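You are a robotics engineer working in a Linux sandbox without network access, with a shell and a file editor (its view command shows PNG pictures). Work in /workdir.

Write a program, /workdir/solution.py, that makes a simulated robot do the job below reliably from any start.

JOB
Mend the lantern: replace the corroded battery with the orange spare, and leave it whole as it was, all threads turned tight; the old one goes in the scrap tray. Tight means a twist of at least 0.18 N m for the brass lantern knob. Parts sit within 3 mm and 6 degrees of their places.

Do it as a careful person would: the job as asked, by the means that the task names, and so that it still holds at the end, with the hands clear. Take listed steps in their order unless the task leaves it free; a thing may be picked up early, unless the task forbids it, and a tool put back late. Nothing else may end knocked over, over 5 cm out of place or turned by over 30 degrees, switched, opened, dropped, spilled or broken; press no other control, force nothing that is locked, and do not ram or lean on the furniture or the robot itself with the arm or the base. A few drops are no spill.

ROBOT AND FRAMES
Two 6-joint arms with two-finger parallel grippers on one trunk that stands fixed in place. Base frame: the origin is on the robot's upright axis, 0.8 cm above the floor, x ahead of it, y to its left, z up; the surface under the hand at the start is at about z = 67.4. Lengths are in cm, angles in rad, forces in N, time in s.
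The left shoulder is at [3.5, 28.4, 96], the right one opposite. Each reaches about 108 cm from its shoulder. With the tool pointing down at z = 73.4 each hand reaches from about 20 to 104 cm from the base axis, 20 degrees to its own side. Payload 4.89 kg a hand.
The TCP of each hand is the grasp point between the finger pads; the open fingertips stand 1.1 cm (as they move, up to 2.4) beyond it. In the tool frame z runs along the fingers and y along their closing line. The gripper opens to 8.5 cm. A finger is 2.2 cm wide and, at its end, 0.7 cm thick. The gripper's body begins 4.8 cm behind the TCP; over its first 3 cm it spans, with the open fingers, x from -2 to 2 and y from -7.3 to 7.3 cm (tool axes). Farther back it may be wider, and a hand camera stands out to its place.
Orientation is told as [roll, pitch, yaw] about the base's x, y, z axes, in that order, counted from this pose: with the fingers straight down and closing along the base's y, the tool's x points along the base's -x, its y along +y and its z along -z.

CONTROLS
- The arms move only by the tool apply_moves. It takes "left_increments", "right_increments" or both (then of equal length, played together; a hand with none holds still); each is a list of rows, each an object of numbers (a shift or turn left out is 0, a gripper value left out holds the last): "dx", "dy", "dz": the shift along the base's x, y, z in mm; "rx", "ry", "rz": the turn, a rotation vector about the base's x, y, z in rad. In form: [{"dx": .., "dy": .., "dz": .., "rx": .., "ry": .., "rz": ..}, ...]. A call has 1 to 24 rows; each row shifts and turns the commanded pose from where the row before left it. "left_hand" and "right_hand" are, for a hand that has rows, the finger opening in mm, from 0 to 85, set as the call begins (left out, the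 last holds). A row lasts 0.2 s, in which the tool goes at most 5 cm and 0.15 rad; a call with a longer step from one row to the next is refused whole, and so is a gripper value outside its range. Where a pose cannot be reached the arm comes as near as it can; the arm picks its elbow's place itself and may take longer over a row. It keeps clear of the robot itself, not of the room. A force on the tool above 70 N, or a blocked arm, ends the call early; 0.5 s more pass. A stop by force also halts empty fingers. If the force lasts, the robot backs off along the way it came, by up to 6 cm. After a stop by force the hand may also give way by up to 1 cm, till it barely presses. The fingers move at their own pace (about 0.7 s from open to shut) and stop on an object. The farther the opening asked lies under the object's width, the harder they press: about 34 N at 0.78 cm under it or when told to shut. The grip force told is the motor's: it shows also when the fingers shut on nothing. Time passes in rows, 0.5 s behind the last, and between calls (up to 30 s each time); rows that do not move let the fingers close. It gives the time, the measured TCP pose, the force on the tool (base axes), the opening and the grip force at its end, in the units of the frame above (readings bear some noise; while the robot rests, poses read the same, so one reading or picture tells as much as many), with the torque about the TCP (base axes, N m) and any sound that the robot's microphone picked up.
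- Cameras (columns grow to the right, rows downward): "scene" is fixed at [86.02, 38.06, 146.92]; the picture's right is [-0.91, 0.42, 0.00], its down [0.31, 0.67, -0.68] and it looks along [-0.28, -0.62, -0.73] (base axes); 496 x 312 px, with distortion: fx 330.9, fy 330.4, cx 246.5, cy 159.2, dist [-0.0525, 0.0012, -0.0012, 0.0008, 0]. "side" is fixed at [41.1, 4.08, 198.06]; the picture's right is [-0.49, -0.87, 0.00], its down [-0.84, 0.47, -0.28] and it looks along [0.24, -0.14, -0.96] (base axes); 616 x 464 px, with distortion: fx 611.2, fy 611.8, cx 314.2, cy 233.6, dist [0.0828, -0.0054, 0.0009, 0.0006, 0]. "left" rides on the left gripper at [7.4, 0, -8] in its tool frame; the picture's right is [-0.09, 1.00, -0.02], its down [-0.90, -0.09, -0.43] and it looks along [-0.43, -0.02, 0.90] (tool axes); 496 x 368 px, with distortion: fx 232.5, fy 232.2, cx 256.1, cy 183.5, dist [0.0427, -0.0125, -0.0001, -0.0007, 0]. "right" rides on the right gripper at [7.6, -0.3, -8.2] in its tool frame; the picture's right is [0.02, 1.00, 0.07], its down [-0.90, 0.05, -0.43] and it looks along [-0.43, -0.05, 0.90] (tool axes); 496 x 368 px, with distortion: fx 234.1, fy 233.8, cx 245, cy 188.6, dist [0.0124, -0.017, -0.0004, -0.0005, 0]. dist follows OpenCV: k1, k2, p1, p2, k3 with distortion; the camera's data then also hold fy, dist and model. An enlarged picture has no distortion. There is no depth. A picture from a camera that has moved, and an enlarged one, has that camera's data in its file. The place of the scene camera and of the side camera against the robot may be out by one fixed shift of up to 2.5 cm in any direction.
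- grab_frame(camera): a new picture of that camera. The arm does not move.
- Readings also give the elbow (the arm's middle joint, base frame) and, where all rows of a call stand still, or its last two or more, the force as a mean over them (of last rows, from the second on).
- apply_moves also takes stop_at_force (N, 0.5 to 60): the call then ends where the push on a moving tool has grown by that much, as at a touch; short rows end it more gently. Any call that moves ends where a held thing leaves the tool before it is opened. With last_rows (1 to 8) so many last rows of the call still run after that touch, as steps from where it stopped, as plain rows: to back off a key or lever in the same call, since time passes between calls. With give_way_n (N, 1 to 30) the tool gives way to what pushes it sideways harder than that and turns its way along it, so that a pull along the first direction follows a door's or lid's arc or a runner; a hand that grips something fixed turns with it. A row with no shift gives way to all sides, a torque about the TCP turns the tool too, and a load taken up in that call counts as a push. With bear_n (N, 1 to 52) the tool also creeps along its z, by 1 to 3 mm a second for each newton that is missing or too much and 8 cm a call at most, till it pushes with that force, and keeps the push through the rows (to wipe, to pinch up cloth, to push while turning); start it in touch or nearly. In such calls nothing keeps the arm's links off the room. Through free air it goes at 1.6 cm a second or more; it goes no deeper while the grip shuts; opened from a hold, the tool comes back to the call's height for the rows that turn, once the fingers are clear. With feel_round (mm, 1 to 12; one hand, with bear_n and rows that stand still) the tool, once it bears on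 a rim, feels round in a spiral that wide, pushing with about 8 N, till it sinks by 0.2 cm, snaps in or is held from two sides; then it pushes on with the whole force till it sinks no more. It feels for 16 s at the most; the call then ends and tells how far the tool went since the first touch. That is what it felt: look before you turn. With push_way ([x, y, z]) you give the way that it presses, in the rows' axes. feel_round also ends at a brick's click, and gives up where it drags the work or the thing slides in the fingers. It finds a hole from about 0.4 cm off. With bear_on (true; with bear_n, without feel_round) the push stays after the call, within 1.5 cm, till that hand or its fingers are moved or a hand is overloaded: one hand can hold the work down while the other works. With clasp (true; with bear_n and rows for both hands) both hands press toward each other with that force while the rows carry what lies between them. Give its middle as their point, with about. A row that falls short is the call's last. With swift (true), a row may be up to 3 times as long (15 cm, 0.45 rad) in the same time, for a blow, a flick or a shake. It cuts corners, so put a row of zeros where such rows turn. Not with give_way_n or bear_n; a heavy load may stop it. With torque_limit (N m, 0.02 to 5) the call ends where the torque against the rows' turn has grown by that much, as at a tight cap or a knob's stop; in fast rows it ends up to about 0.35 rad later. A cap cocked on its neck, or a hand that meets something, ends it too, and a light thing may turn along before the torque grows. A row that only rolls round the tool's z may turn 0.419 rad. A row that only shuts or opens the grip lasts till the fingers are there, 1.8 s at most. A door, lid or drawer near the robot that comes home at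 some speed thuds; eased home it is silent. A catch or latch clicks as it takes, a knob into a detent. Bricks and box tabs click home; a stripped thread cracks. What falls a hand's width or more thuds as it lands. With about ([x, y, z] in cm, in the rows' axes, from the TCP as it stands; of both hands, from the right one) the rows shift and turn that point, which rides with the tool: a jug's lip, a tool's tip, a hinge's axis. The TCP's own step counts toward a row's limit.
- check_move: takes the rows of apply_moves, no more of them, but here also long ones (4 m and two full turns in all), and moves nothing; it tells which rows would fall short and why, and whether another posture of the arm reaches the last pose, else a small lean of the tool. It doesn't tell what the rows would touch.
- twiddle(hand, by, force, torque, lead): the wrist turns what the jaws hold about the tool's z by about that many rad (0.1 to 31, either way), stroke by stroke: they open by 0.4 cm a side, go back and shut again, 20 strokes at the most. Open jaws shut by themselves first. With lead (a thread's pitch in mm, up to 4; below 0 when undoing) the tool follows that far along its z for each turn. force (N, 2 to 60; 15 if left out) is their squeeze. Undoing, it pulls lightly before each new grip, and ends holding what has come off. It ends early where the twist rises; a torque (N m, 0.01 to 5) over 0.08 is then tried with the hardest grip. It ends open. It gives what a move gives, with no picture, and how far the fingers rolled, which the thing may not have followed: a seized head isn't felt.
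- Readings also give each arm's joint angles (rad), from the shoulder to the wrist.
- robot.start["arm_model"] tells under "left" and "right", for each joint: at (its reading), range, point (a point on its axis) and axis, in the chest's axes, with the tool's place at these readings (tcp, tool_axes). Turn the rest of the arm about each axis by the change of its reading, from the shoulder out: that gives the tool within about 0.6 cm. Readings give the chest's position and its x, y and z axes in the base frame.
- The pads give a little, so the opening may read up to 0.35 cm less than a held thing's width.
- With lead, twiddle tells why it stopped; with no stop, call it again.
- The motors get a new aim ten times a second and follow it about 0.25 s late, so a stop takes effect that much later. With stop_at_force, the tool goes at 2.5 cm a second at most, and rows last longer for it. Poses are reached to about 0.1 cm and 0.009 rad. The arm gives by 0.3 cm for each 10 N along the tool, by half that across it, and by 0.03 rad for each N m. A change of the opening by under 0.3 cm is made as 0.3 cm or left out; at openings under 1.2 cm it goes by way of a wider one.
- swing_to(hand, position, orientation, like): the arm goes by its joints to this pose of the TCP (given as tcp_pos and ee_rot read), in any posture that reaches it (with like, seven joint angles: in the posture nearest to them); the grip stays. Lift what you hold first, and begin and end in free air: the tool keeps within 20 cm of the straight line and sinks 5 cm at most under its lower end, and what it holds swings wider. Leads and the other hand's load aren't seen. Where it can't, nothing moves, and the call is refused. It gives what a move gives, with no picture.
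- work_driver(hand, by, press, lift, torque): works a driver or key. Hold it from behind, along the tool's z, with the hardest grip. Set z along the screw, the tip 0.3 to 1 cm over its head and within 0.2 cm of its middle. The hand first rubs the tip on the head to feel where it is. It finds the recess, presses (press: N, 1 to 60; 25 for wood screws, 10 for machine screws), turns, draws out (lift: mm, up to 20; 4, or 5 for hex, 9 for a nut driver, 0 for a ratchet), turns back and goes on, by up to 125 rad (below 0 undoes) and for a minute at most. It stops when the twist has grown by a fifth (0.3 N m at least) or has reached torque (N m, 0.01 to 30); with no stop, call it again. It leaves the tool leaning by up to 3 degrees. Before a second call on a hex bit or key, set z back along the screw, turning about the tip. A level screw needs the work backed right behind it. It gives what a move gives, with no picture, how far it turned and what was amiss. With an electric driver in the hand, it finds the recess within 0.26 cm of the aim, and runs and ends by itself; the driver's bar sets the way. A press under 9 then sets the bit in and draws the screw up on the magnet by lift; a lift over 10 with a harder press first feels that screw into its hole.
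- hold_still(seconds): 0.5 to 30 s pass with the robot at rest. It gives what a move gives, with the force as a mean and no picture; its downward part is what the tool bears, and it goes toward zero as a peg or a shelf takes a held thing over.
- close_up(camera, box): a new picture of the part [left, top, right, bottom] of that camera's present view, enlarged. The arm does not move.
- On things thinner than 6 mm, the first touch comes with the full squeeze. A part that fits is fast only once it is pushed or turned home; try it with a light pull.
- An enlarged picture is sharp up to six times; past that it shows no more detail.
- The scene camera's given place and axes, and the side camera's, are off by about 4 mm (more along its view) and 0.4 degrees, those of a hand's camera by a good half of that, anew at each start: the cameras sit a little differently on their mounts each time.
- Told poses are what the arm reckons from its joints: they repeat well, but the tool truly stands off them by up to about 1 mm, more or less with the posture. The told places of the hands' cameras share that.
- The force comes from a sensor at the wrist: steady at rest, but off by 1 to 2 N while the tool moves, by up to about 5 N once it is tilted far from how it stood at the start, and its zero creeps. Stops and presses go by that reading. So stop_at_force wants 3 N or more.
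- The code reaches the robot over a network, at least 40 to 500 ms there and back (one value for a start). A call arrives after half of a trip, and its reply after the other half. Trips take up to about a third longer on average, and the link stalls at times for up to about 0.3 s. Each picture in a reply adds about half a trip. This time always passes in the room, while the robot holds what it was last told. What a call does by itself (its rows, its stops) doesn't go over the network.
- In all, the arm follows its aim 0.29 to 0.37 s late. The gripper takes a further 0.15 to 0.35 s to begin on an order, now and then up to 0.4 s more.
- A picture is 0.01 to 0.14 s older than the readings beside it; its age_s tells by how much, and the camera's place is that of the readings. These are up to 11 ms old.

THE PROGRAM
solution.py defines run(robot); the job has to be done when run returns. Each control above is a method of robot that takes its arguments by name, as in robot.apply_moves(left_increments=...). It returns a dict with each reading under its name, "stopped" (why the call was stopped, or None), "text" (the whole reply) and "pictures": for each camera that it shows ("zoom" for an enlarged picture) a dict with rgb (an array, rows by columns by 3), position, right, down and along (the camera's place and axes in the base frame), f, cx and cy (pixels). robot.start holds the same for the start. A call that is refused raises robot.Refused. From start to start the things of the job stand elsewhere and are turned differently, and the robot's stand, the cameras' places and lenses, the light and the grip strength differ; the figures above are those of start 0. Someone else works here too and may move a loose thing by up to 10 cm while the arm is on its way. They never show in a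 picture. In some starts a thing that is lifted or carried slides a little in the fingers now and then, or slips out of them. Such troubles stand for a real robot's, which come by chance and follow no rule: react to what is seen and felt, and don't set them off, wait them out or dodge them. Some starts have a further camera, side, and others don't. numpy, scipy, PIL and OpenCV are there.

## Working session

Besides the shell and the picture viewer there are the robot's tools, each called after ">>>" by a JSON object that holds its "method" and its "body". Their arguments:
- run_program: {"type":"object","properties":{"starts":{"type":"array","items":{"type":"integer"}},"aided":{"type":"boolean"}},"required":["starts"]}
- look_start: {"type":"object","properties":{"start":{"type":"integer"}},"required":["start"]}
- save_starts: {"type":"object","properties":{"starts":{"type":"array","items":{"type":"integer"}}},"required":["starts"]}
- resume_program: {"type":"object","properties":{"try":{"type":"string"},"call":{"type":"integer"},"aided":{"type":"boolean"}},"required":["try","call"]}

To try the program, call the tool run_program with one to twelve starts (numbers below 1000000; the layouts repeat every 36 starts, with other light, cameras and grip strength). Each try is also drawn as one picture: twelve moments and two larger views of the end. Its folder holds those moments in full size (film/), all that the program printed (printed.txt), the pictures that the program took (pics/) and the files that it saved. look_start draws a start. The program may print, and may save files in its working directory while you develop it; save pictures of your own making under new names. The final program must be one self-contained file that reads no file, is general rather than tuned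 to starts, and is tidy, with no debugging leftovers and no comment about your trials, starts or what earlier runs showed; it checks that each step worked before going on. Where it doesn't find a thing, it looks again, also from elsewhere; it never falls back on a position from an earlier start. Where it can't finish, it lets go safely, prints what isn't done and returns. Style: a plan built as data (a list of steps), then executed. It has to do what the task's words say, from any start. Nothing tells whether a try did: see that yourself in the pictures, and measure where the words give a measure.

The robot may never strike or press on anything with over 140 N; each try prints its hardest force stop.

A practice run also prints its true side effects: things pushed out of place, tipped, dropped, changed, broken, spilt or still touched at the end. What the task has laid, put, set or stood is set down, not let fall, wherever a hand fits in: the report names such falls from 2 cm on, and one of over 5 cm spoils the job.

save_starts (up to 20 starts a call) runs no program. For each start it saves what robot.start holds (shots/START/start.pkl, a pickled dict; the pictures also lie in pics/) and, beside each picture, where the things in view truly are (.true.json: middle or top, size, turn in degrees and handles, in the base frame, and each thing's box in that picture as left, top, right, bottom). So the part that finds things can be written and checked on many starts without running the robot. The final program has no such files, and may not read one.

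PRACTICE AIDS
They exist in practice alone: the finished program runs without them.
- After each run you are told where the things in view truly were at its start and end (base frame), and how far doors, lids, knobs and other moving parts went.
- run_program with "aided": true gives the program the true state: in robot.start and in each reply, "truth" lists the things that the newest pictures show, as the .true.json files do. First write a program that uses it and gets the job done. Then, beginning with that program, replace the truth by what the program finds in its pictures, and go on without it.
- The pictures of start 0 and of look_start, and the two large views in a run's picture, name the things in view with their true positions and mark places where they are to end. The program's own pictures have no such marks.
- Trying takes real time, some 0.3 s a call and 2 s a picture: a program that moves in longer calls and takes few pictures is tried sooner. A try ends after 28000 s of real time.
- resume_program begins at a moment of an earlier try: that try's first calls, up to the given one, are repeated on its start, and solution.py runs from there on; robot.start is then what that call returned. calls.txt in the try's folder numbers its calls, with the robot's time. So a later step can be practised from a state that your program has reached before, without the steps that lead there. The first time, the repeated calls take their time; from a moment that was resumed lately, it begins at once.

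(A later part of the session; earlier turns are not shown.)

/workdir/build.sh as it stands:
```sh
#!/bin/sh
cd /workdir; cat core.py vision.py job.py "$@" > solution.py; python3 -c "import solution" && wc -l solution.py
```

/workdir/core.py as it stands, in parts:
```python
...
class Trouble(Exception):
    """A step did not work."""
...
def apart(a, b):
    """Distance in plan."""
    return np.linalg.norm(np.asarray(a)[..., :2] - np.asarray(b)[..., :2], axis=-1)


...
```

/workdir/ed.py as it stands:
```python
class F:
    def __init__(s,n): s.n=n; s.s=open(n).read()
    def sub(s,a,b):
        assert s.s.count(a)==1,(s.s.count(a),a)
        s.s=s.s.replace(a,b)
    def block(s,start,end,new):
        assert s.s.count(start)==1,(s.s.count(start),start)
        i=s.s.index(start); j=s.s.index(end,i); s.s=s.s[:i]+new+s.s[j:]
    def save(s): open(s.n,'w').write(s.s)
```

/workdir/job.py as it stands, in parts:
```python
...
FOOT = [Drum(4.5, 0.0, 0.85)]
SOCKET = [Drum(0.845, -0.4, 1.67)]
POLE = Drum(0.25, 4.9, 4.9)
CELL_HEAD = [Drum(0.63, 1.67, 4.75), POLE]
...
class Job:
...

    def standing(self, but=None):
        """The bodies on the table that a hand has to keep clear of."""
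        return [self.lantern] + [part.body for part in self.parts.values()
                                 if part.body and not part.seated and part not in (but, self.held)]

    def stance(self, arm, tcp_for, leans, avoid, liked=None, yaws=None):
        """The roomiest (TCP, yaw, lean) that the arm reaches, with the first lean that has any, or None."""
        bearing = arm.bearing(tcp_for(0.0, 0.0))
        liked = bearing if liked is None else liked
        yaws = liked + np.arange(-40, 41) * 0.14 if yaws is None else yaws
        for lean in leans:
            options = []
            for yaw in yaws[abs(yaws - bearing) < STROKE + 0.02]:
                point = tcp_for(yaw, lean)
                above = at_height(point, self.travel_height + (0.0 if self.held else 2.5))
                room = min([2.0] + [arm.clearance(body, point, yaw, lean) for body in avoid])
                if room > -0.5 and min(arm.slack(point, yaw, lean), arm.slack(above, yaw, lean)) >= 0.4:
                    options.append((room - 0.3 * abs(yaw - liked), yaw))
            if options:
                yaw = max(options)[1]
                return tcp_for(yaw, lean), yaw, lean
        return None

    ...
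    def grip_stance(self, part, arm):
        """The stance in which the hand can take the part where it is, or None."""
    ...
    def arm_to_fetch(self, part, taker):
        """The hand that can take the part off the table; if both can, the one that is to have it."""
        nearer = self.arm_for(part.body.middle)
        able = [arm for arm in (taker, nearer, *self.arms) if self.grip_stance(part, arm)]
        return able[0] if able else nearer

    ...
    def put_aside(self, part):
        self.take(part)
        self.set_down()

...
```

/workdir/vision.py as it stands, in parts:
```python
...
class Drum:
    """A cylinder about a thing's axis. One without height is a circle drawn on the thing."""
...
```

```bash
cd /workdir && sed -n 296,496p job.py
```

```text
        """The likeness of the knob on the rod, and the gap that it leaves above the hood."""
        view = self.find_foot(yaw)
        gaps = np.arange(0.0, 1.2, 0.03)
        bases = self.lantern.base + np.outer(HOOD_TOP * self.lantern.scale[2] + gaps, UP)
        return max(zip(self.seat(self.parts["knob"]).likeness(view, bases[None])[0], gaps))

    def seen_seated(self, part):
        if part.drums == KNOB:
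            return self.sight_knob(self.arm.yaw)[0] > part.sure
        view = self.sight_seat(part)
        if not part.is_cell:
            return self.seat(part).best_near(view, 0.25)[0] > part.sure
        inside = replace(self.seat(part), drums=CELL_HEAD)
        on_rim = replace(inside, base=inside.base + inside.spread(part.entry * UP))
        return inside.best_near(view, 0.25)[0] > max(0.2, on_rim.best_near(view, 0.5)[0] - 0.04)

    def confirm(self, part, guesses, yaw=None):
        """Looks closely from two sides; the guess that both views bear out best becomes the part's body."""
        middle = guesses[0].middle
        bearing = self.arm.bearing(middle)
        sides = (bearing - 1.4, bearing + 1.4)
        if yaw is not None and self.arm.slack(at_height(middle, self.travel_height)) > 0.0:
            sides = (yaw - np.copysign(1.4, yaw - bearing), yaw)
        views = [self.look_at(middle, 7.0 + guesses[0].height * 0.8, side) for side in sides]
        shifts = plan_grid(np.zeros(3), 1.5, 1.5 * views[0].pixel_size(middle))
        likeness, body = max((next(likely_places([guess], views, shifts)) for guess in guesses),
                             key=lambda found: found[0] - 0.04 * (found[1].axis[2] < -0.5))
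        if likeness > part.sure:
            part.body = fit_place([(view, body.best_near(view, 0.15)[1]) for view in views])
        return likeness > part.sure

    def variants(self, part, body):
        """The body on the table and on something low: a little turned if it is lying, else on either end."""
        tilts = part.ends
        if abs(body.axis[2]) < 0.5:
            tilts = [(np.pi / 2, np.arctan2(*body.axis[1::-1]) + turn) for turn in np.linspace(-0.15, 0.15, 7)]
        return [body.resting(at_height(body.middle, self.lantern.base[2] + rise * body.scale[2]), *tilt)
                for rise in (0.0, HOLDER_PLATE) for tilt in tilts]

    def arm_for(self, point):
        """The working hand if it reaches the point when it leans, else the hand that is nearer."""
        above = at_height(point, self.travel_height + 3.0)
        if self.worker.slack(above, self.worker.bearing(point), 0.45) > 1.0:
            return self.worker
        return max(self.arms, key=lambda arm: arm.slack(above))

    def hiding_places(self, part, grid, doubt):
        """The grid's points at which the part may be: within `doubt` of its last place, or where the table was bare."""
        table = self.table
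        allowed = (table.read(table.room, grid) > 0.5) & (table.depth(grid) < WORK_DEPTH + 9.0)
        allowed |= (apart(grid, part.body.middle) < doubt) | (apart(grid, self.lantern.base) < 8.0)
        allowed &= (table.read(table.inset, grid) > 0) & (apart(grid, self.lantern.base) > 2.5)
        for body in self.standing(but=part)[1:]:
            allowed &= apart(grid, body.middle) > body.radius + 0.5
        return allowed & (apart(grid, self.tray) > 6.0) if part.is_cell else allowed

    def search(self, part, doubt=11.0):
        """Combs the table round the part's last place for it, standing, lying or upside down."""
        last = part.body.middle
        sides = [(np.pi / 2, turn) for turn in np.arange(0, np.pi * len(part.ends), 0.17)]
        kinds = [[part.body.resting(np.zeros(3), *tilt) for tilt in tilts] for tilts in (part.ends, sides)]
        spots = plan_grid(at_height(last, self.lantern.base[2]), 33.0, 16.0).reshape(-1, 3)
        for spot in sorted(spots, key=lambda spot: apart(spot, last)):
            grid = plan_grid(spot, 9.0, 0.15)
            allowed = self.hiding_places(part, grid, doubt)
            if allowed.mean() < 0.1 or self.arm_for(spot).slack(spot + 20 * UP) < -14.0:
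                continue
            self.use(self.arm_for(spot))
            view = self.look_at(spot + UP, 26.0, self.arm.bearing(spot), height=22.0)
            finds = [found for postures in kinds for found in likely_places(postures, [view], grid, allowed, 2)]
            for likeness, guess in sorted(finds, key=lambda found: -found[0])[:3]:
                if likeness > 0.75 * part.sure and self.confirm(part, self.variants(part, guess)):
                    return
        raise Trouble(f"the {part.name} is not to be found")

    def find_spare(self):
        """Checks the likeliest places of the survey from close by, and keeps a spot free for passing things over."""
        spare = self.parts["spare"]
        upright = Body(ORANGE_CELL, HOLDER_PLATE * self.lantern.scale[2] * UP, self.lantern.scale)
        grid = plan_grid(self.lantern.base, (22.0, 45.0), 0.15)
        distance = apart(grid, self.lantern.base)
        nearness = (self.table.read(self.table.inset, grid) > 0) * (distance > 6) * (1 - distance / 100)
        for _, guess in likely_places([upright], self.views[-8:], grid, nearness, 4):
            if self.arm_for(guess.base).slack(guess.base + 15 * UP) > -14.0:
                self.use(self.arm_for(guess.base))
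                if self.confirm(spare, self.variants(spare, guess)):
                    break
        else:
            spare.body = upright.resting(self.lantern.base)
            self.search(spare, doubt=45.0)
        self.relay = next(self.free_spots(shared=True), None)

    # ------------------------------------------------------------ taking and leaving

    def grip_stance(self, part, arm):
        """The stance in which the hand can take the part where it is, or None."""
        body, yaws = part.body, None
        leans = (0.0, 0.2) * (arm is self.worker) + (REACHING_LEAN, 0.5, 0.7)
        if part.seated:
            return self.stance(arm, part.grip_point, leans, self.standing()[1:], part.seat_yaw, self.seat_yaws(part))
        if body.axis[2] < -0.5:
            leans = [RIGHTING_LEAN]
        elif body.axis[2] < 0.5:
            bearing = arm.bearing(body.middle)
            yaws = bearing + np.clip([wrap(np.arctan2(*-body.axis[1::-1]) - bearing)], -2.72, 2.72)
            leans = [RIGHTING_LEAN, 0.0, -REACHING_LEAN, -0.7]
        return self.stance(arm, part.grip_point, leans, self.standing(but=part), part.rest_yaw, yaws)

    def arm_to_fetch(self, part, taker):
        """The hand that can take the part off the table; if both can, the one that is to have it."""
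        nearer = self.arm_for(part.body.middle)
        able = [arm for arm in (taker, nearer, *self.arms) if self.grip_stance(part, arm)]
        return able[0] if able else nearer

    def locate(self, part):
        """Makes sure of the part's place just before it is taken."""
        if part.seated:
            self.sight_seat(part)
            part.body = self.seat(part)
            return
        stance = self.grip_stance(part, self.arm)
        if not self.confirm(part, [part.body], stance[1] if stance else None):
            self.search(part)

    def grasp(self, part, point, yaw, lean):
        arm, width = self.arm, 2 * part.body.radius
        self.travel(point, yaw, lean)
        arm.approach(point + (part.grip + 0.8) * UP, width + (1.0 if part.seated and part.is_cell else 1.8))
        if not arm.feel_down(point[2], force=5.0, pace=0.5) or arm.position[2] < point[2] + part.grip / 2:
            arm.trim()
            arm.grip(width - SQUEEZE)
        self.check_grip(part)

    def check_grip(self, part):
        """Fingers that shut on nothing at a seat show it to be empty, unless the lantern has just been moved."""
        excess, place = self.arm.opening - 2 * part.body.radius, self.lantern.base
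        if abs(excess) > 0.35:
            self.let_go()
            if part.seated and excess < 0:
                self.find_foot(self.arm.yaw)
                part.seated = apart(place, self.lantern.base) > 1.0
            raise Trouble(f"the fingers missed the {part.name}")

    def note_held(self, part, body):
        """Notes the body's place in the tool's frame; the fingers have centred it between them."""
        arm = self.arm
        if part.seated:
            part.seat_yaw = arm.yaw
        self.held, part.seated = part, False
        base = (body.base - arm.position) @ arm.axes * [1, 0, 1]
        self.hold = replace(body, base=base, axes=arm.aim_axes.T @ body.axes)

    def carried(self, point, axes):
        """The held body with the tool in this pose."""
        return replace(self.hold, base=point + axes @ self.hold.base, axes=axes @ self.hold.axes)

    def resting_on(self, spot):
        """The TCP, as a function of yaw and lean, at which the held part rests on the spot."""
        return lambda yaw, lean: spot - self.carried(np.zeros(3), attitude(yaw, lean)).underside

    @property
    def upright_lean(self):
        """The tool's lean at which the held part is upright."""
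        return round(float(np.arctan2(-self.hold.axis[0], -self.hold.axis[2])), 6)

    def still_holding(self):
        return abs(self.arm.opening - 2 * self.hold.radius) < 0.4

    def take(self, part, taker=None):
        """Gets the part into the hand, after standing it up or having it passed over if need be."""
        taker = taker or self.worker
        for _ in range(7):
            if self.held is part:
                return
            self.use(self.worker if part.seated else self.arm_to_fetch(part, taker))
            self.locate(part)
            stance = self.grip_stance(part, self.arm)
            if stance:
                self.grasp(part, *stance)
                self.note_held(part, part.body)
                if self.arm is not taker or self.upright_lean and taker is self.worker:
                    self.set_down()
            elif part.seated or self.arm_to_fetch(part, taker) is self.arm:
                break
        raise Trouble(f"the {part.name} cannot be got at")

    def let_go(self, gap=1.4):
        """Opens the fingers a little and lifts them clear."""
        arm, self.held = self.arm, None
        arm.play(arm.rows_to(at_height(arm.aim, max(arm.aim[2], self.travel_height)), pace=2.0), arm.opening + gap)

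    def sink(self, z, slack):
        """Pushes lightly down, past a brief snag too. Tells whether the TCP came to rest near the height z."""
        arm = self.arm
        for _ in range(6):
            before = arm.position[2]
            if not arm.feel_down(z - 2.2, force=5.5, pace=0.25):
                return False
            if arm.position[2] < z + 0.25 or arm.position[2] > before - 0.1:
                break
        if not self.still_holding():
```

```bash
cd /workdir && cat vision.py
```

```text
# ---------------------------------------------------------------- pictures

SLANTS = 12


def values_at(image, pixels):
    """The image's values at a table of pixels; NaN outside it."""
    return cv2.remap(image, pixels.astype(np.float32), None, cv2.INTER_LINEAR, borderValue=(np.nan,) * 4)


def blur(image, width):
    return cv2.GaussianBlur(image, (0, 0), width)


def plan_grid(middle, reach, step):
    """Level points round the middle; `reach` is one half width, or one for x and one for y."""
    x, y = np.meshgrid(*(step * np.arange(-(r // step), r // step + 1) for r in np.ones(2) * reach), indexing="ij")
    return middle + np.dstack([x, y, 0 * x])


class View:
    """An enlarged picture of a hand camera."""

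    def __init__(self, picture, arm):
        self.arm, self.picture = arm, picture
        self.tool_place, self.tool_axes, self.opening = arm.position, arm.axes, arm.opening
        self.colours = picture["rgb"].astype(np.float32)
        self.tones = np.log(self.colours + 8)

    @property
    def camera(self):
        """The camera's place and axes, corrected for how it truly sits on its bracket."""
        axes = np.column_stack([self.picture[k] for k in ("right", "down", "along")])
        shift, turn = self.arm.mount_error.reshape(2, 3)
        return self.picture["position"] + axes @ shift, axes @ Rotation.from_rotvec(turn).as_matrix()

    def project(self, points):
        place, axes = self.camera
        seen = (points - place) @ axes
        return self.picture["f"] * seen[..., :2] / seen[..., 2:].clip(0.1) + [self.picture["cx"], self.picture["cy"]]

    def sample(self, image, points):
        return values_at(image, self.project(points))

    def shows(self, point, margin=0):
        frame = np.array(self.colours.shape[1::-1])
        return bool(np.all(abs(self.project(point) - frame / 2) < frame / 2 + margin))

    def pixel_size(self, point):
        return np.linalg.norm(point - self.camera[0]) / self.picture["f"]

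    def in_fingers(self, points):
        x, y, z = np.moveaxis((points - self.tool_place) @ self.tool_axes, -1, 0)
        behind, outward = tip_reach(self.opening) + 0.1 - z, abs(y) - self.opening / 2
        return (behind > 0) & (outward > 0.05) & (outward < 0.9 + behind) & (abs(x) < 1.2 + 0.5 * (outward > 0.7))

    @cached_property
    def warmth(self):
        """How much each pixel's red exceeds its green, and its green its blue."""
        return -np.diff(blur(self.tones, 1.5))

    @cached_property
    def edges(self):
        """For each of SLANTS directions, how clearly an edge runs that way at each pixel; 0 is chance."""
        x, y = np.meshgrid(*[np.arange(-9.0, 10.0)] * 2)
        strength = []
        for slant in np.arange(SLANTS) * np.pi / SLANTS:
            along, across = x * np.cos(slant) + y * np.sin(slant), y * np.cos(slant) - x * np.sin(slant)
            slope = cv2.filter2D(self.tones, -1, across * np.exp(-across ** 2 / 2.5 - along ** 2 / 32))
            strength.append(np.sqrt(cv2.transform(slope * slope, np.ones((1, 3)))))
        strength = np.array(strength)
        usual = blur(strength.mean(axis=0), 5) + 0.5 * np.median(strength[:, ::4, ::4]) + 1e-6
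        return strength ** 2 / (strength ** 2 + 2 * usual ** 2) - 0.2

    def edges_near(self, pixels, along, reach):
        """For each pixel of an outline: the edge next to it, the direction across that, and a weight."""
        across = along[:, ::-1] * [-1, 1]
        steps = np.arange(-reach - 2, reach + 2.1, 0.25)
        strips = np.mean([values_at(self.colours, (pixels + shift * along)[:, None] + steps[:, None] * across[:, None])
                          for shift in range(-4, 5)], axis=0)
        slope = np.linalg.norm(ndimage.gaussian_filter1d(strips, 3, axis=1, order=1), axis=2)
        slope = np.where(np.isnan(slope).any(axis=1, keepdims=True), 0.0, slope)
        peaks = slope * (slope == ndimage.maximum_filter1d(slope, 5, axis=1))
        best = np.argmax(np.sqrt(peaks) * np.exp(-(steps / reach) ** 2), axis=1)
        strength = peaks[np.arange(len(best)), best]
        return pixels + steps[best, None] * across, across, strength / (strength + 0.2)


# ---------------------------------------------------------------- round things

CLEAR_HUE = {"orange": 0.3, "grey": 0.2}


@dataclass(frozen=True)
class Drum:
    """A cylinder about a thing's axis. One without height is a circle drawn on the thing."""
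    radius: float
    bottom: float
    top: float
    dome: float = 0.0
    clear: bool = False
    hue: str = None

    def raised(self, by):
        return replace(self, bottom=self.bottom + by, top=self.top + by)

    def lines(self, eye):
        """Points and directions of its rims and flanks, seen from the eye."""
        angles = np.linspace(0, 2 * np.pi, int(14 + 10 * self.radius), endpoint=False)
        outward = np.column_stack([np.cos(angles), np.sin(angles), 0 * angles])
        rise = np.arctan2(self.dome * (-outward @ eye).clip(0), self.radius * abs(eye[2] - self.top))[:, None]
        yield self.radius * np.cos(rise) * outward + (self.top + self.dome * np.sin(rise)) * UP, np.cross(UP, outward)
        if self.top > self.bottom:
            yield self.radius * outward + self.bottom * UP, np.cross(UP, outward)
            distance = np.hypot(*eye[:2])
            count = int(6 * (self.top - self.bottom) * max(distance - self.radius, 0) / np.linalg.norm(eye))
            heights = np.linspace(self.bottom, self.top, count + 2)[1:-1, None]
            for side in (-1, 1) if count else ():
                flank = heading(np.arctan2(eye[1], eye[0]) + side * np.arccos(self.radius / distance))
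                yield self.radius * flank + heights * UP, np.tile(UP, (count, 1))


@dataclass
class Body:
    """A stack of drums somewhere: the middle of its underside, its scale along its axes, and those axes."""
    drums: list
    base: np.ndarray
    scale: np.ndarray
    axes: np.ndarray = field(default_factory=lambda: np.eye(3))

    @property
    def radius(self):
        return max(drum.radius for drum in self.drums) * self.scale[0]

    @property
    def height(self):
        return max(drum.top + drum.dome for drum in self.drums) * self.scale[2]

    @property
    def axis(self):
        return self.axes[:, 2]

    @property
    def middle(self):
        return self.base + self.axis * self.height / 2

    @property
    def underside(self):
        """The point below its middle on the level that it rests on."""
        return self.middle - (abs(self.axis[2]) * self.height / 2 + np.hypot(*self.axis[:2]) * self.radius) * UP

    def resting(self, point, tilt=0.0, turn=0.0):
        """The body resting on this point, its top tilted toward the direction `turn`."""
        body = replace(self, axes=Rotation.from_euler("yz", [tilt, turn]).as_matrix())
        return replace(body, base=body.base + point - body.underside)

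    def spread(self, points):
        return (points * self.scale) @ self.axes.T

    def outline(self, view):
        """Points and directions of the lines that the view can see, in the body's own frame."""
        eye = (view.camera[0] - self.base) @ self.axes / self.scale
        points, ways = map(np.vstack, zip(*(line for drum in self.drums for line in drum.lines(eye))))
        rays = points + np.geomspace(0.005, 0.8, 40)[:, None, None] * (eye - points)
        radii, heights = np.hypot(rays[..., 0], rays[..., 1]), rays[..., 2]
        hidden = view.in_fingers(self.base + self.spread(rays))
        for drum in self.drums:
            if not drum.clear:
                hidden |= (radii < drum.radius - 0.02) & (heights > drum.bottom) & (heights < drum.top)
        shown = ~hidden.any(axis=0)
        return points[shown], ways[shown]

    def trace(self, view, points, ways):
        """The pixels of an outline and its unit directions in the picture."""
        pixels = view.project(self.base + self.spread(points))
        along = view.project(self.base + self.spread(points + 0.01 * ways)) - pixels
        return pixels, unit(along)

    def likeness(self, view, bases):
        """How well the picture's edges and colours bear the body out, for a table of bases near its own."""
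        points, ways = self.outline(view)
        along = self.trace(view, points, ways)[1]
        slants = np.rint(np.arctan2(along[:, 1], along[:, 0]) * SLANTS / np.pi).astype(int) % SLANTS
        x, y = np.moveaxis(np.rint(view.project(bases[:, :, None] + self.spread(points))).astype(int), -1, 0)
        _, height, width = view.edges.shape
        inside = (x >= 0) & (x < width) & (y >= 0) & (y < height)
        score = np.sum(inside * view.edges[slants, y * inside, x * inside], axis=-1) / (len(points) + 5)
        for drum in self.drums:
            if drum.hue:
                score *= np.clip(np.nan_to_num(self.hue_contrast(drum, view, bases)) / CLEAR_HUE[drum.hue], 0.2, 1.0)
        return score

    def hue_contrast(self, drum, view, bases):
        """How much warmer an orange drum is than the body's top, or what lies to both sides than a grey one."""
        across = drum.radius * unit(np.cross((view.camera[0] - self.base) @ self.axes, UP))
        strips = np.array([[view.sample(view.warmth, bases + self.spread(z * UP + offset * across))
                            for z in np.linspace(drum.bottom, drum.top, 5)] for offset in (-1.7, -0.6, 0.0, 0.6, 1.7)])
        if drum.hue == "orange":
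            top = view.sample(view.warmth, bases + self.height * self.axis)
            return strips[1:4].min(axis=-1).max(axis=(0, 1)) - top.min(axis=-1)
        return (strips[::4].mean(axis=1).min(axis=0) - strips[1:4].mean(axis=0).min(axis=0)).max(axis=-1)

    def likeness_map(self, view, grid):
        """The likeness for each base of a wide grid, worked out tile by tile."""
        scores = np.zeros(grid.shape[:2])
        for i, j in np.ndindex(*-(-np.array(scores.shape) // 32)):
            tile = np.s_[32 * i:32 * i + 32, 32 * j:32 * j + 32]
            body = replace(self, base=grid[tile].mean(axis=(0, 1)))
            if view.shows(body.base, margin=60):
                scores[tile] = body.likeness(view, grid[tile])
        return scores

    def best_near(self, view, reach):
        """The best likeness within level reach of the base, and the body moved there."""
        grid = plan_grid(self.base, reach, 1.5 * view.pixel_size(self.base))
        scores = self.likeness_map(view, grid)
        return scores.max(), replace(self, base=grid.reshape(-1, 3)[scores.argmax()])


def fit(sightings, posed, spreads, known=lambda body: []):
    """Fits the body posed(changes) to the edges next to the (view, body) sightings.

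    `spreads` are the changes' likely sizes; `known` gives further misses that ought to be zero.
    """
    def misses(guess):
        body = posed(guess * spreads)
        gaps = np.hstack([weights * np.sum((view.project(body.base + body.spread(points)) - edges) * across, axis=1)
                          for view, points, edges, across, weights in matches])
        return np.r_[guess / 2, known(body), tolerance * np.sign(gaps) * np.sqrt(np.log1p((gaps / tolerance) ** 2))]

    guess = np.zeros(len(spreads))
    for reach, tolerance in ((2.5, 2.0), (2.5, 0.6), (2.0, 0.5), (1.5, 0.4)):
        matches = []
        for view, body in sightings:
            points, ways = body.outline(view)
            matches.append((view, points, *view.edges_near(*body.trace(view, points, ways), reach)))
        guess = least_squares(misses, guess, max_nfev=20).x
        sightings = [(view, posed(guess * spreads)) for view, _ in sightings]
    return posed(guess * spreads)


def fit_place(sightings):
    """The sighted body, moved level onto its edges."""
    body = sightings[-1][1]
    return fit(sightings, lambda shift: replace(body, base=body.base + [*shift, 0.0]), np.ones(2))


def calibrate(views, body, known):
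    """Fits a body's place and size together with the camera's seat on its bracket."""
    sizes = [replace(body, scale=np.array([wide, wide, high]))
             for wide in np.arange(0.88, 1.13, 0.03) for high in np.arange(0.83, 1.13, 0.04)]
    body = max((size.best_near(views[0], 1.5) for size in sizes), key=lambda found: found[0])[1]

    def posed(change):
        views[0].arm.mount_error = change[5:]
        return replace(body, base=body.base + change[:3], scale=body.scale + change[[3, 3, 4]])

    sightings = [(view, body.best_near(view, 1.5)[1]) for view in views]
    return fit(sightings, posed, np.repeat([1.0, 0.05, 0.2, 0.004], [3, 2, 3, 3]), known)


def likely_places(bodies, views, grid, allowed=True, count=1):
    """The best few (likeness, body) over a grid of table points; each body's base is counted from such a point."""
    maps = []
    for body in bodies:
        each = [ndimage.maximum_filter(body.likeness_map(view, grid + body.base), 5) for view in views]
        maps.append(np.sort(each, axis=0)[-2:].mean(axis=0))
    which, scores = np.argmax(maps, axis=0), blur(np.max(maps, axis=0), 0.7) * allowed
    for _ in range(count):
        best = np.unravel_index(scores.argmax(), scores.shape)
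        body = bodies[which[best]]
        yield scores[best], replace(body, base=grid[best] + body.base)
        scores[apart(grid, grid[best]) < 3.0] = 0.0


# ---------------------------------------------------------------- the table and the tray

TRAY_HALF_SIZE = (5.8, 4.6)


def disc(radius):
    return cv2.getStructuringElement(cv2.MORPH_ELLIPSE, (2 * int(radius) + 1,) * 2)


def mean_of_seen(layers):
    """The mean of stacked maps, leaving out the NaN of what a view doesn't show."""
    return np.nansum(layers, axis=0) / np.isfinite(layers).sum(axis=0).clip(1)


class Table:
    """The table top, found where the wood grain of neighbouring views coincides.

    Its charts tell for each point how far it is from the top's edge (`inset`) and from things on it (`room`).
    """
    STEP = 0.25

    def __init__(self, views, middle, reach):
        grains = []
        for view in views:
            grain = np.gradient(blur(view.tones.mean(axis=2), 1.8), axis=1)
            grain -= blur(grain, 6)
            grains.append(grain / np.sqrt(blur(grain ** 2, 6) + 1e-9))

        def agreement(z, step):
            grid = plan_grid(at_height(middle, z), reach, step)
            seen = [view.sample(grain, grid) for view, grain in zip(views, grains)]
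            return mean_of_seen([seen[i] * seen[i + 1] for i in range(len(views) - 1)
                                 if views[i].arm is views[i + 1].arm])

        self.z = max(middle[2] + np.arange(-12, 12, 0.1), key=lambda z: agreement(z, 0.7).sum())
        self.grid = plan_grid(at_height(middle, self.z), reach, self.STEP)
        wood = (blur(agreement(self.z, self.STEP), 1 / self.STEP) > 0.3).astype(np.uint8)
        wood = cv2.morphologyEx(wood, cv2.MORPH_OPEN, disc(3 / self.STEP))
        if not wood.any():
            raise Trouble("the table is not in sight")
        top = cv2.fillConvexPoly(0 * wood, cv2.convexHull(cv2.findNonZero(wood)), 1)
        contrast = mean_of_seen([np.linalg.norm(np.gradient(view.sample(blur(view.tones, 2), self.grid), axis=(0, 1)),
                                                axis=(0, 3)) for view in views])
        nearest = top.argmax(axis=0)
        rim = (nearest > 0) & (top.sum(axis=0) > 20 / self.STEP)
        slope, x = theilslopes(self.grid[nearest[rim], 0, 0], self.grid[0, rim, 1], method="joint")[:2]
        self.inward = heading(-np.arctan(slope))
        self.front = x * self.inward[0]
        self.inset = self.STEP * ndimage.distance_transform_edt(top)
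        clutter = ndimage.binary_fill_holes((contrast > 0.2) & (self.inset > 2))
        self.room = self.STEP * ndimage.distance_transform_edt(~clutter)

    def depth(self, points):
        """How far the points lie behind the front edge."""
        return points @ self.inward - self.front

    def read(self, chart, points):
        """The value of one of the table's charts at these points."""
        cells = np.moveaxis((points - self.grid[0, 0])[..., :2] / self.STEP, -1, 0)
        return ndimage.map_coordinates(chart, cells, order=0)

    def find_tray(self, views):
        """The middle of the four red walls of the tray and the area of what lies in it, or None."""
        red = mean_of_seen([view.sample(blur(view.tones[..., 0] - view.tones[..., 1], 1.5), self.grid + 1.5 * UP)
                            for view in views]).astype(np.float32)
        redder = (red - np.median(red[(red != 0) & (self.inset > 0)])).clip(0.0, 0.4)
        offsets = plan_grid(np.zeros(3), 10.0, self.STEP)
        scores = []
        for turn in np.arange(0, np.pi, 0.15):
            walls = []
            for side in range(4):
                distance, half_length = np.roll(TRAY_HALF_SIZE, side)
                beyond, along = (offsets @ heading(turn + (side + quarter) * np.pi / 2) for quarter in (0, 1))
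                wall, outside = ((abs(beyond - distance - gap) < 0.6) & (abs(along) < half_length)
                                 for gap in (-0.4, 1.1))
                walls.append(cv2.filter2D(redder, -1, wall / wall.sum() - outside / outside.sum()))
            scores.append(np.sort(walls, axis=0)[:2].mean(axis=0))
        scores = np.max(scores, axis=0) * (self.inset > 0)
        middle = self.grid.reshape(-1, 3)[scores.argmax()]
        dull = cv2.morphologyEx(red, cv2.MORPH_BLACKHAT, disc(1.3 / self.STEP)) > 0.2
        return (middle, np.sum(dull[apart(self.grid, middle) < 4.3]) * self.STEP ** 2) if scores.max() > 0.13 else None
```

```bash
cd /workdir && ls runs | tail -14 && python3 lg.py 027_start199 170 290 | cut -c1-170; cat lg.py sh.py data2.py
```

```text
026_start158
026_start160
027_start144
027_start180
027_start182
027_start183
027_start186
027_start187
027_start191
027_start192
027_start195
027_start197
027_start198
027_start199
170 > note_held globe B[89.28 17.59 65.13]
171 HOLD B[-0.01 0. 5.97][ 0. 0. -1.] -0.0
172 > set_down
173 > lower [88.24 28.75 69.85] -0.42 0.00
174 .114 l [88.27 28.73 81.4] [0.002 -0.417] F [0.5 0.2 -0.1] T -0.01 w 5.09
175 .115 l [88.24 28.71 71.33] [0.002 -0.414] F [0.0 0.3 0.4] T 0.0 w 5.09
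176 > sink 69.85 1.20
177 .116 l [88.27 28.69 69.9] [0.002 -0.414] F [0.2 0.2 2.2] T 0.0 w 5.09 ST forceh
178 < sink = True
179 < lower = True
180 .117 l [88.25 28.7 77.8] [0.002 -0.414] F [0.6 0.3 0.1] T -0.02 w 6.53
181 > scrap old battery
182 > take old battery
184 .118 l [89.28 17.54 77.7] [0.003 -0.131] F [0.4 0.0 0.3] T -0.01 w 8.51
185 < best_near v26 1.50 = (0.56,B[89.28 17.59 63.88])
187 < best_near v26 0.25 = (0.47,B[90.16 18.5 66.2 ])
189 .120 l [89.27 17.59 77.75] [-0.004 -2.33] F [-0.3 -0.1 0.6] T 0.0 w 8.51
190 < best_near v27 1.50 = (0.60,B[89.22 17.62 63.88])
192 < best_near v27 0.25 = (0.43,B[90.12 18.49 66.2 ])
194 > grasp old battery [90.15 18.49 70.92] -2.36 0.00
195 .122 l [90.16 18.52 77.76] [-0.003 -2.358] F [0.3 0.4 0.4] T -0.02 w 8.51
196 .123 l [90.14 18.52 74.0] [-0.003 -2.358] F [0.0 0.2 1.1] T 0.0 w 2.27
197 .124 l [90.16 18.4 70.94] [-0.003 -2.358] F [0.2 -0.4 1.2] T 0.0 w 2.27
198 .125 l [90.19 18.53 70.96] [-0.003 -2.358] F [-0.1 -0.3 0.8] T 0.0 w 2.27
199 .126 l [90.16 18.51 70.86] [-0.003 -2.358] F [0.1 -0.3 1.0] T 0.01 w 1.25
200 > note_held old battery B[90.15 18.49 66.2 ]
201 HOLD B[-0.01 0. 4.66][ 0. 0. -1.] -0.0
202 < tray_stance = ([85.9 -4.81 67.79],-3.11,-0.85)
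203 > sight_tray
204 .127 l [87.49 6.62 81.6] [0.004 -2.494] F [0.3 0.2 0.4] T -0.02 w 0.45 heard: thud ST the held thing left the tool; the comma
205 !! sight_tray stopped in row 15 (left hand): the held thing left the tool; the commanded pose is now the measured one
207 > recover
208 .128 l [87.47 6.57 81.6] [0.004 -2.494] F [0.5 0.1 0.8] T -0.01 w 0.48
209 .129 l [87.47 6.57 81.6] [0.004 -2.494] F [0.7 0.4 0.6] T -0.01 w 1.89
210 > scrap old battery
211 > sight_tray
212 .130 l [85.22 -3.82 82.86] [-0.003 1.197] F [0.8 0.2 0.1] T 0.0 w 8.51
213 < find_tray (v28) = ([88. -4.25 63.9 ],0.25)
214 < sight_tray = False
215 > take old battery
221 > confirm old battery (B[87.47 6.58 63.88]) -0.82
222 .132 l [87.48 6.5 77.77] [0.0 0.574] F [0.0 -0.4 0.6] T -0.01 w 8.51
223 .134 l [87.48 6.5 77.77] [0.0 -0.822] F [0.4 -0.3 0.6] T -0.02 w 8.51
224 likely (0.02,B[88.85 7.06 63.88])
225 < confirm = False
226 > search old battery
227 .136 l [87.53 6.55 85.86] [-0.004 -0.256] F [0.4 -0.1 -0.1] T -0.01 w 8.51
228 likely (0.17,B[82.07 13.33 63.88])
229 likely (0.14,B[84.32 11.23 63.88])
230 likely (0.53,B[85.01 11.07 64.51][-0.72 0.69 0. ])
231 likely (0.23,B[92.97 0.21 64.51][0.99 0.17 0. ])
232 > confirm old battery (B[84.76 10.85 64.51][-0.61 0.79 0. ],B[84.85 10.92 64.51][-0.65 0.76 0. ],B[84.93 11. 64.51][-0.69 0.7
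233 .138 l [83.49 12.56 77.76] [-0.003 -1.602] F [0.3 -0.4 0.9] T 0.0 w 8.51
234 .140 l [83.46 12.55 77.74] [-0.005 1.201] F [0.2 0.3 0.7] T -0.01 w 8.51
235 likely (0.30,B[84.63 10.85 64.51][-0.61 0.79 0. ])
236 likely (0.33,B[84.72 10.92 64.51][-0.65 0.76 0. ])
237 likely (0.44,B[84.84 11.04 64.51][-0.69 0.73 0. ])
238 likely (0.46,B[84.92 11.12 64.51][-0.72 0.69 0. ])
239 likely (0.35,B[85.08 11.28 64.51][-0.76 0.65 0. ])
240 likely (0.31,B[85.15 11.37 64.51][-0.79 0.61 0. ])
241 likely (0.28,B[85.3 11.54 64.51][-0.82 0.57 0. ])
242 likely (0.24,B[85.06 11.13 65.58][-0.69 0.73 0. ])
243 likely (0.21,B[85.14 11.2 65.58][-0.72 0.69 0. ])
244 likely (0.20,B[85.06 11.07 65.58][-0.79 0.61 0. ])
245 < confirm = True
246 FOUND [83.35 12.63 64.51] [-0.72 0.69 0. ] true [83.3 12.5 64.5] 90
247 !! take the old battery cannot be got at
249 > recover
250 .142 l [83.45 12.55 77.73] [-0.005 1.196] F [0.5 -0.1 0.8] T -0.01 w 8.51
251 .143 l [83.45 12.55 77.73] [-0.005 1.196] F [0.6 0.1 1.0] T -0.02 w 8.51
252 > scrap old battery
253 > sight_tray
254 .144 l [85.5 -3.27 82.78] [-0.005 1.196] F [0.4 1.1 0.2] T 0.0 w 8.51
255 < find_tray (v34) = ([88. -4.25 63.9 ],0.25)
256 < sight_tray = False
257 > take old battery
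258 > confirm old battery (B[84.93 11.12 64.51][-0.72 0.69 0. ]) None
259 .146 l [83.45 12.56 77.71] [-0.002 -1.604] F [0.0 -0.2 0.9] T -0.02 w 8.51
260 .148 l [83.43 12.57 77.73] [-0.005 1.202] F [-0.1 -0.3 0.3] T -0.01 w 8.51
261 likely (0.45,B[84.93 11.12 64.51][-0.72 0.69 0. ])
262 < confirm = True
263 FOUND [83.35 12.62 64.51] [-0.72 0.69 0. ] true [83.3 12.5 64.5] 90
264 !! take the old battery cannot be got at
266 > recover
267 .150 l [83.43 12.57 77.73] [-0.005 1.197] F [-0.1 -0.3 0.1] T -0.01 w 8.51
268 .151 l [83.43 12.57 77.73] [-0.005 1.197] F [0.1 0.0 0.5] T -0.01 w 8.51
269 > scrap old battery
270 > sight_tray
271 .152 l [85.5 -3.28 82.85] [-0.004 1.201] F [0.2 0.7 0.2] T -0.01 w 8.51
272 < find_tray (v37) = ([88. -4.25 63.9 ],0.19)
273 < sight_tray = False
274 > take old battery
275 > confirm old battery (B[84.93 11.11 64.51][-0.72 0.69 0. ]) None
276 .154 l [83.44 12.61 77.73] [-0.003 -1.602] F [0.0 0.1 0.7] T -0.01 w 8.51
277 .156 l [83.38 12.61 77.71] [-0.005 1.201] F [0.0 0.2 0.6] T -0.01 w 8.51
278 likely (0.46,B[84.93 11.11 64.51][-0.72 0.69 0. ])
279 < confirm = True
280 FOUND [83.34 12.63 64.51] [-0.72 0.69 0. ] true [83.3 12.5 64.5] 90
281 !! take the old battery cannot be got at
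283 > recover
284 .158 l [83.38 12.61 77.71] [-0.005 1.197] F [0.2 0.0 0.4] T -0.02 w 8.51
285 .159 l [83.37 12.61 77.71] [-0.005 1.197] F [0.5 -0.2 0.8] T -0.01 w 8.51
286 .160 l [83.46 12.59 77.67] [-0.004 -0.205] F [0.6 0.0 0.8] T 0.0 w 8.51
287 .161 l [48.05 47.98 95.78] [0.0 -0.002] F [-0.2 -0.3 0.3] T -0.02 w 8.51
288 
import sys,re
# lg.py run from to [nomoves]: compact log
L=open('runs/%s/log.txt'%sys.argv[1]).read().split('\n')
for i,l in enumerate(L):
    if int(sys.argv[2])<=i+1<=int(sys.argv[3]):
        t=l.strip()
        if 'grip_stance' in t or t.startswith('< find_foot') or t.startswith('> find_foot'): continue
        if t.startswith('!!') and L[i-1].strip().startswith('!!'): continue
        if len(sys.argv)>4 and t.startswith('.') and 'stopped' not in t: continue
        t=re.sub(r'stops so far.*? N','',t); t=re.sub(r'stopped in row \d+\)?:','ST',t); t=t.replace('the force on the tool changed by as muc','force').replace(', ',' ')
        t=re.sub(r'^\. (\d+) [\d.]+',r'.\1',t); t=re.sub(r' +',' ',t)
        print(i+1,t[:125])
import sys
from data2 import *
# sh.py RUN cols n n n ... -> v/a.png
fs=[glob.glob('runs/%s/v%03d_*.pkl'%(sys.argv[1],int(n)))[0] for n in sys.argv[3:]]
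ims=[]
for f in fs:
    v=ld(f); im=np.ascontiguousarray(bright(v)); cv2.putText(im,f.split('/')[-1][:-4],(5,15),0,.5,(255,255,0),1); ims.append(cv2.resize(im,(496,368)))
c=int(sys.argv[2]); ims+=[0*ims[0]]*(-len(ims)%c)
cv2.imwrite('v/a.png',np.vstack([np.hstack(ims[i:i+c]) for i in range(0,len(ims),c)]))
import pickle,glob,types,re,numpy as np,cv2,time
exec(open('core.py').read()+open('vision.py').read()+open('job.py').read())
from mont import mont
from data import N,tbase,tscale,bright,draw
def ld(f):
    r=pickle.load(open(f,'rb')); d=f.rsplit('/',1)[0]
    err=r.get('err')
    if err is None:
        c=pickle.load(open(d+'/cal.pk','rb')); err=c[1] if c[0]==r['side'] else np.zeros(6)
    a=types.SimpleNamespace(mount_error=err,side=r['side'],position=r['position'],axes=r['axes'],opening=r['opening'])
    v=View(r['pic'],a); v.truth=r['truth']; v.name=f[5:8]+'_'+f.split('start')[1][:-4]; return v
def crop(v,p,half,out=300,bodies=()):
    px=v.project(p); h=half/v.pixel_size(p); sc=out/2/h
    im=bright(v); M=np.array([[sc,0,out/2-sc*px[0]],[0,sc,out/2-sc*px[1]]])
    im=cv2.warpAffine(im,M,(out,out),flags=cv2.INTER_CUBIC)
    for b,c in zip(bodies,((0,255,0),(255,0,255),(255,255,0))):
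        for q in b.trace(v,*b.outline(v))[0]: cv2.circle(im,tuple(int(x) for x in np.rint((M[:,:2]@q+M[:,2])*16)),12,c,-1,cv2.LINE_AA,4)
    return im
```

```bash
cd /workdir && python3 sh.py 027_start199 2 31 32 33 34; ls runs/027_start199 | head -80 | tr '\n' ' '
```

```text
calls.txt film film.png log.txt pics printed.txt solution.py v000_survey.pkl v001_survey.pkl v002_survey.pkl v003_survey.pkl v004_survey.pkl v005_survey.pkl v006_survey.pkl v007_survey.pkl v008_measure_lantern.pkl v009_measure_lantern.pkl v010_measure_lantern.pkl v011_measure_lantern.pkl v012_measure_lantern.pkl v013_find_foot.pkl v014_gauge_helper.pkl v015_gauge_helper.pkl v016_gauge_helper.pkl v017_confirm-spa.pkl v018_confirm-spa.pkl v019_confirm-spa.pkl v020_confirm-spa.pkl v021_confirm-spa.pkl v022_confirm-spa.pkl v023_find_foot.pkl v024_find_foot.pkl v025_find_foot.pkl v026_find_foot.pkl v027_find_foot.pkl v028_sight_tray.pkl v029_confirm-old.pkl v030_confirm-old.pkl v031_search-old.pkl v032_confirm-old.pkl v033_confirm-old.pkl v034_sight_tray.pkl v035_confirm-old.pkl v036_confirm-old.pkl v037_sight_tray.pkl v038_confirm-old.pkl v039_confirm-old.pkl 
```

View /workdir/v/a.png

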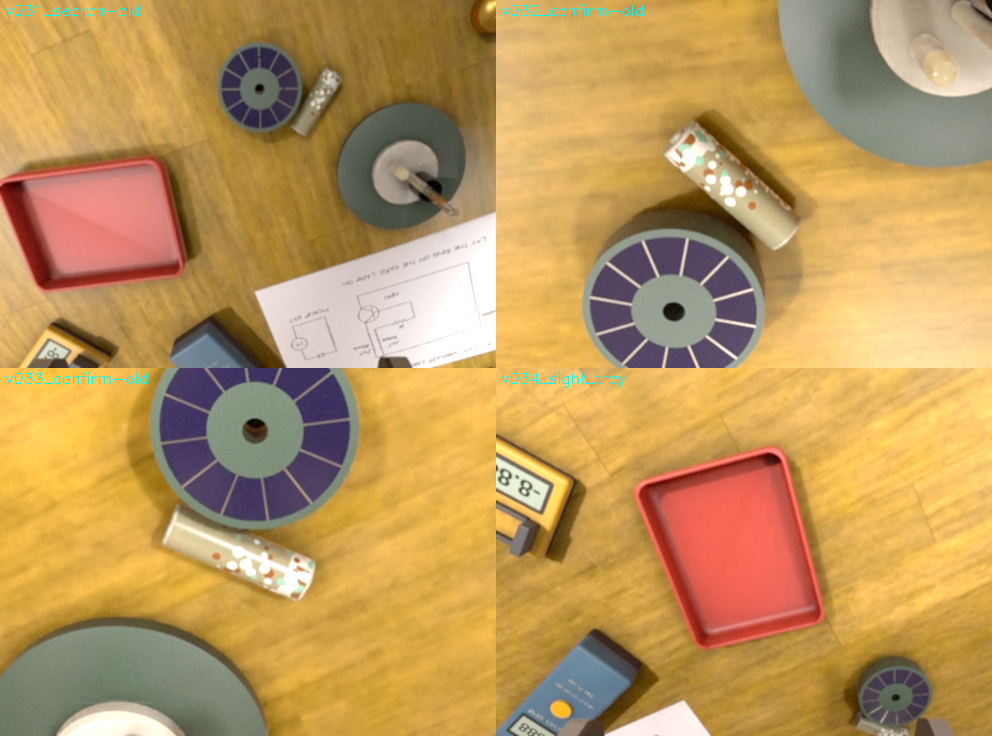

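```bash
cd /workdir && cp job.py job_v3.py && cp core.py core_v3.py && cp vision.py vision_v3.py && python3 - <<'E'
from ed import F
j=F('job.py')
j.sub('''SOCKET = [Drum(0.845, -0.4, 1.67)]
''','''STEM = [Drum(0.8, 0.0, 10.8)]
SOCKET = [Drum(0.845, -0.4, 1.67)]
''')
j.block('    def standing(self, but=None):','    def stance(self','''    def loose_parts(self, but=None):
        return [part for part in self.parts.values() if part.body and not part.seated and part not in (but, self.held)]

    def standing(self, but=None):
        """The bodies on the table that a hand has to keep clear of; the lantern comes first."""
        lantern = self.lantern if self.parts["globe"].seated else replace(self.lantern, drums=STEM)
        return [lantern] + [part.body for part in self.loose_parts(but)]

''')
j.sub('''            elif part.seated or self.arm_to_fetch(part, taker) is self.arm:
                break
        raise Trouble(f"the {part.name} cannot be got at")
''','''            elif part.seated or self.arm_to_fetch(part, taker) is self.arm:
                self.make_room(part)
        raise Trouble(f"the {part.name} does not come into the hand")

    def make_room(self, part):
        """Moves the loose part that stands next to this one out of the hand's way."""
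        gaps = {other: apart(other.body.middle, part.body.middle) for other in self.loose_parts(but=part)}
        for other in sorted(gaps, key=gaps.get):
            if gaps[other] < 11.0 and any(self.grip_stance(other, arm) for arm in self.arms):
                self.put_aside(other)
                return
        raise Trouble(f"the {part.name} cannot be got at")
''')
j.save()
E
./build.sh dev.py; awk 'length>120' core.py vision.py job.py
```

```text
1516 solution.py
```

>>> {"method": "run_program", "body": {"starts": [199], "aided": true}}

```text
start 199: the program ran to its end; ended at 725 s after 305 calls; force stops 0; side effects: none; picture: runs/028_start199/film.png
truly, at the start (base frame, cm): cast lantern foot middle [89.3, 17.5, 68.8], turned -135.0 degrees; clear lantern globe middle [89.3, 17.5, 68.1], turned -135.0 degrees; solar lantern hood middle [89.3, 17.5, 71.6], turned -135.0 degrees; orange spare middle [78.9, 40.8, 67.1], turned -105.0 degrees; brass lantern knob middle [89.3, 17.5, 73.5], turned 26.0 degrees; corroded battery middle [90.1, 18.4, 68.4], turned -135.0 degrees; scrap top [87.8, -4.6, 64.2], turned -97.0 degrees; scrap tray middle [87.8, -4.6, 64.9], turned -97.0 degrees; spare cell holder middle [78.7, 42.5, 65.0], turned -82.0 degrees
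truly, at the end (base frame, cm): cast lantern foot middle [89.4, 17.5, 68.8], turned -137.0 degrees; clear lantern globe middle [89.3, 17.6, 68.1], turned -136.0 degrees; solar lantern hood middle [89.3, 17.5, 71.6], turned -137.0 degrees; orange spare middle [90.2, 18.4, 68.4], turned 108.0 degrees; brass lantern knob middle [89.4, 17.5, 73.4], turned -42.0 degrees; corroded battery middle [88.3, -4.7, 64.9], turned -135.0 degrees; scrap top [87.9, -4.6, 64.2], turned -97.0 degrees; spare cell holder middle [78.7, 42.5, 65.0], turned -82.0 degrees
truly, parts that move: tachometer button slides from 0 (shut) to 2 (open) mm: -0 at the start, -0 to -0 on the way, -0 at the end; copper pickup ring turns from -20 (shut) to 20 (open) degrees: -0.6 at the start, -0.6 to -0.6 on the way, -0.6 at the end; tester jaw slides from 8 (shut) to 0 (open) mm: 0 at the start, 0 to 0 on the way, 0 at the end
Trouble: the fingers missed the globe
The knob is tightened to 0.39 N m.
The lantern is mended.
```

```bash
cd /workdir && grep -n "missed\|> put_aside\|> scrap\|> refit" runs/028_start199/log.txt | cut -c1-150
```

```text
123:> put_aside knob
134:> put_aside hood
157:> put_aside globe
181:> scrap old battery
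221:> refit spare
264:> refit globe
287:   !! grasp the fingers missed the globe
288:  !! take the fingers missed the globe
289: !! refit the fingers missed the globe
293:> refit globe
343:> refit hood
382:> refit knob
```

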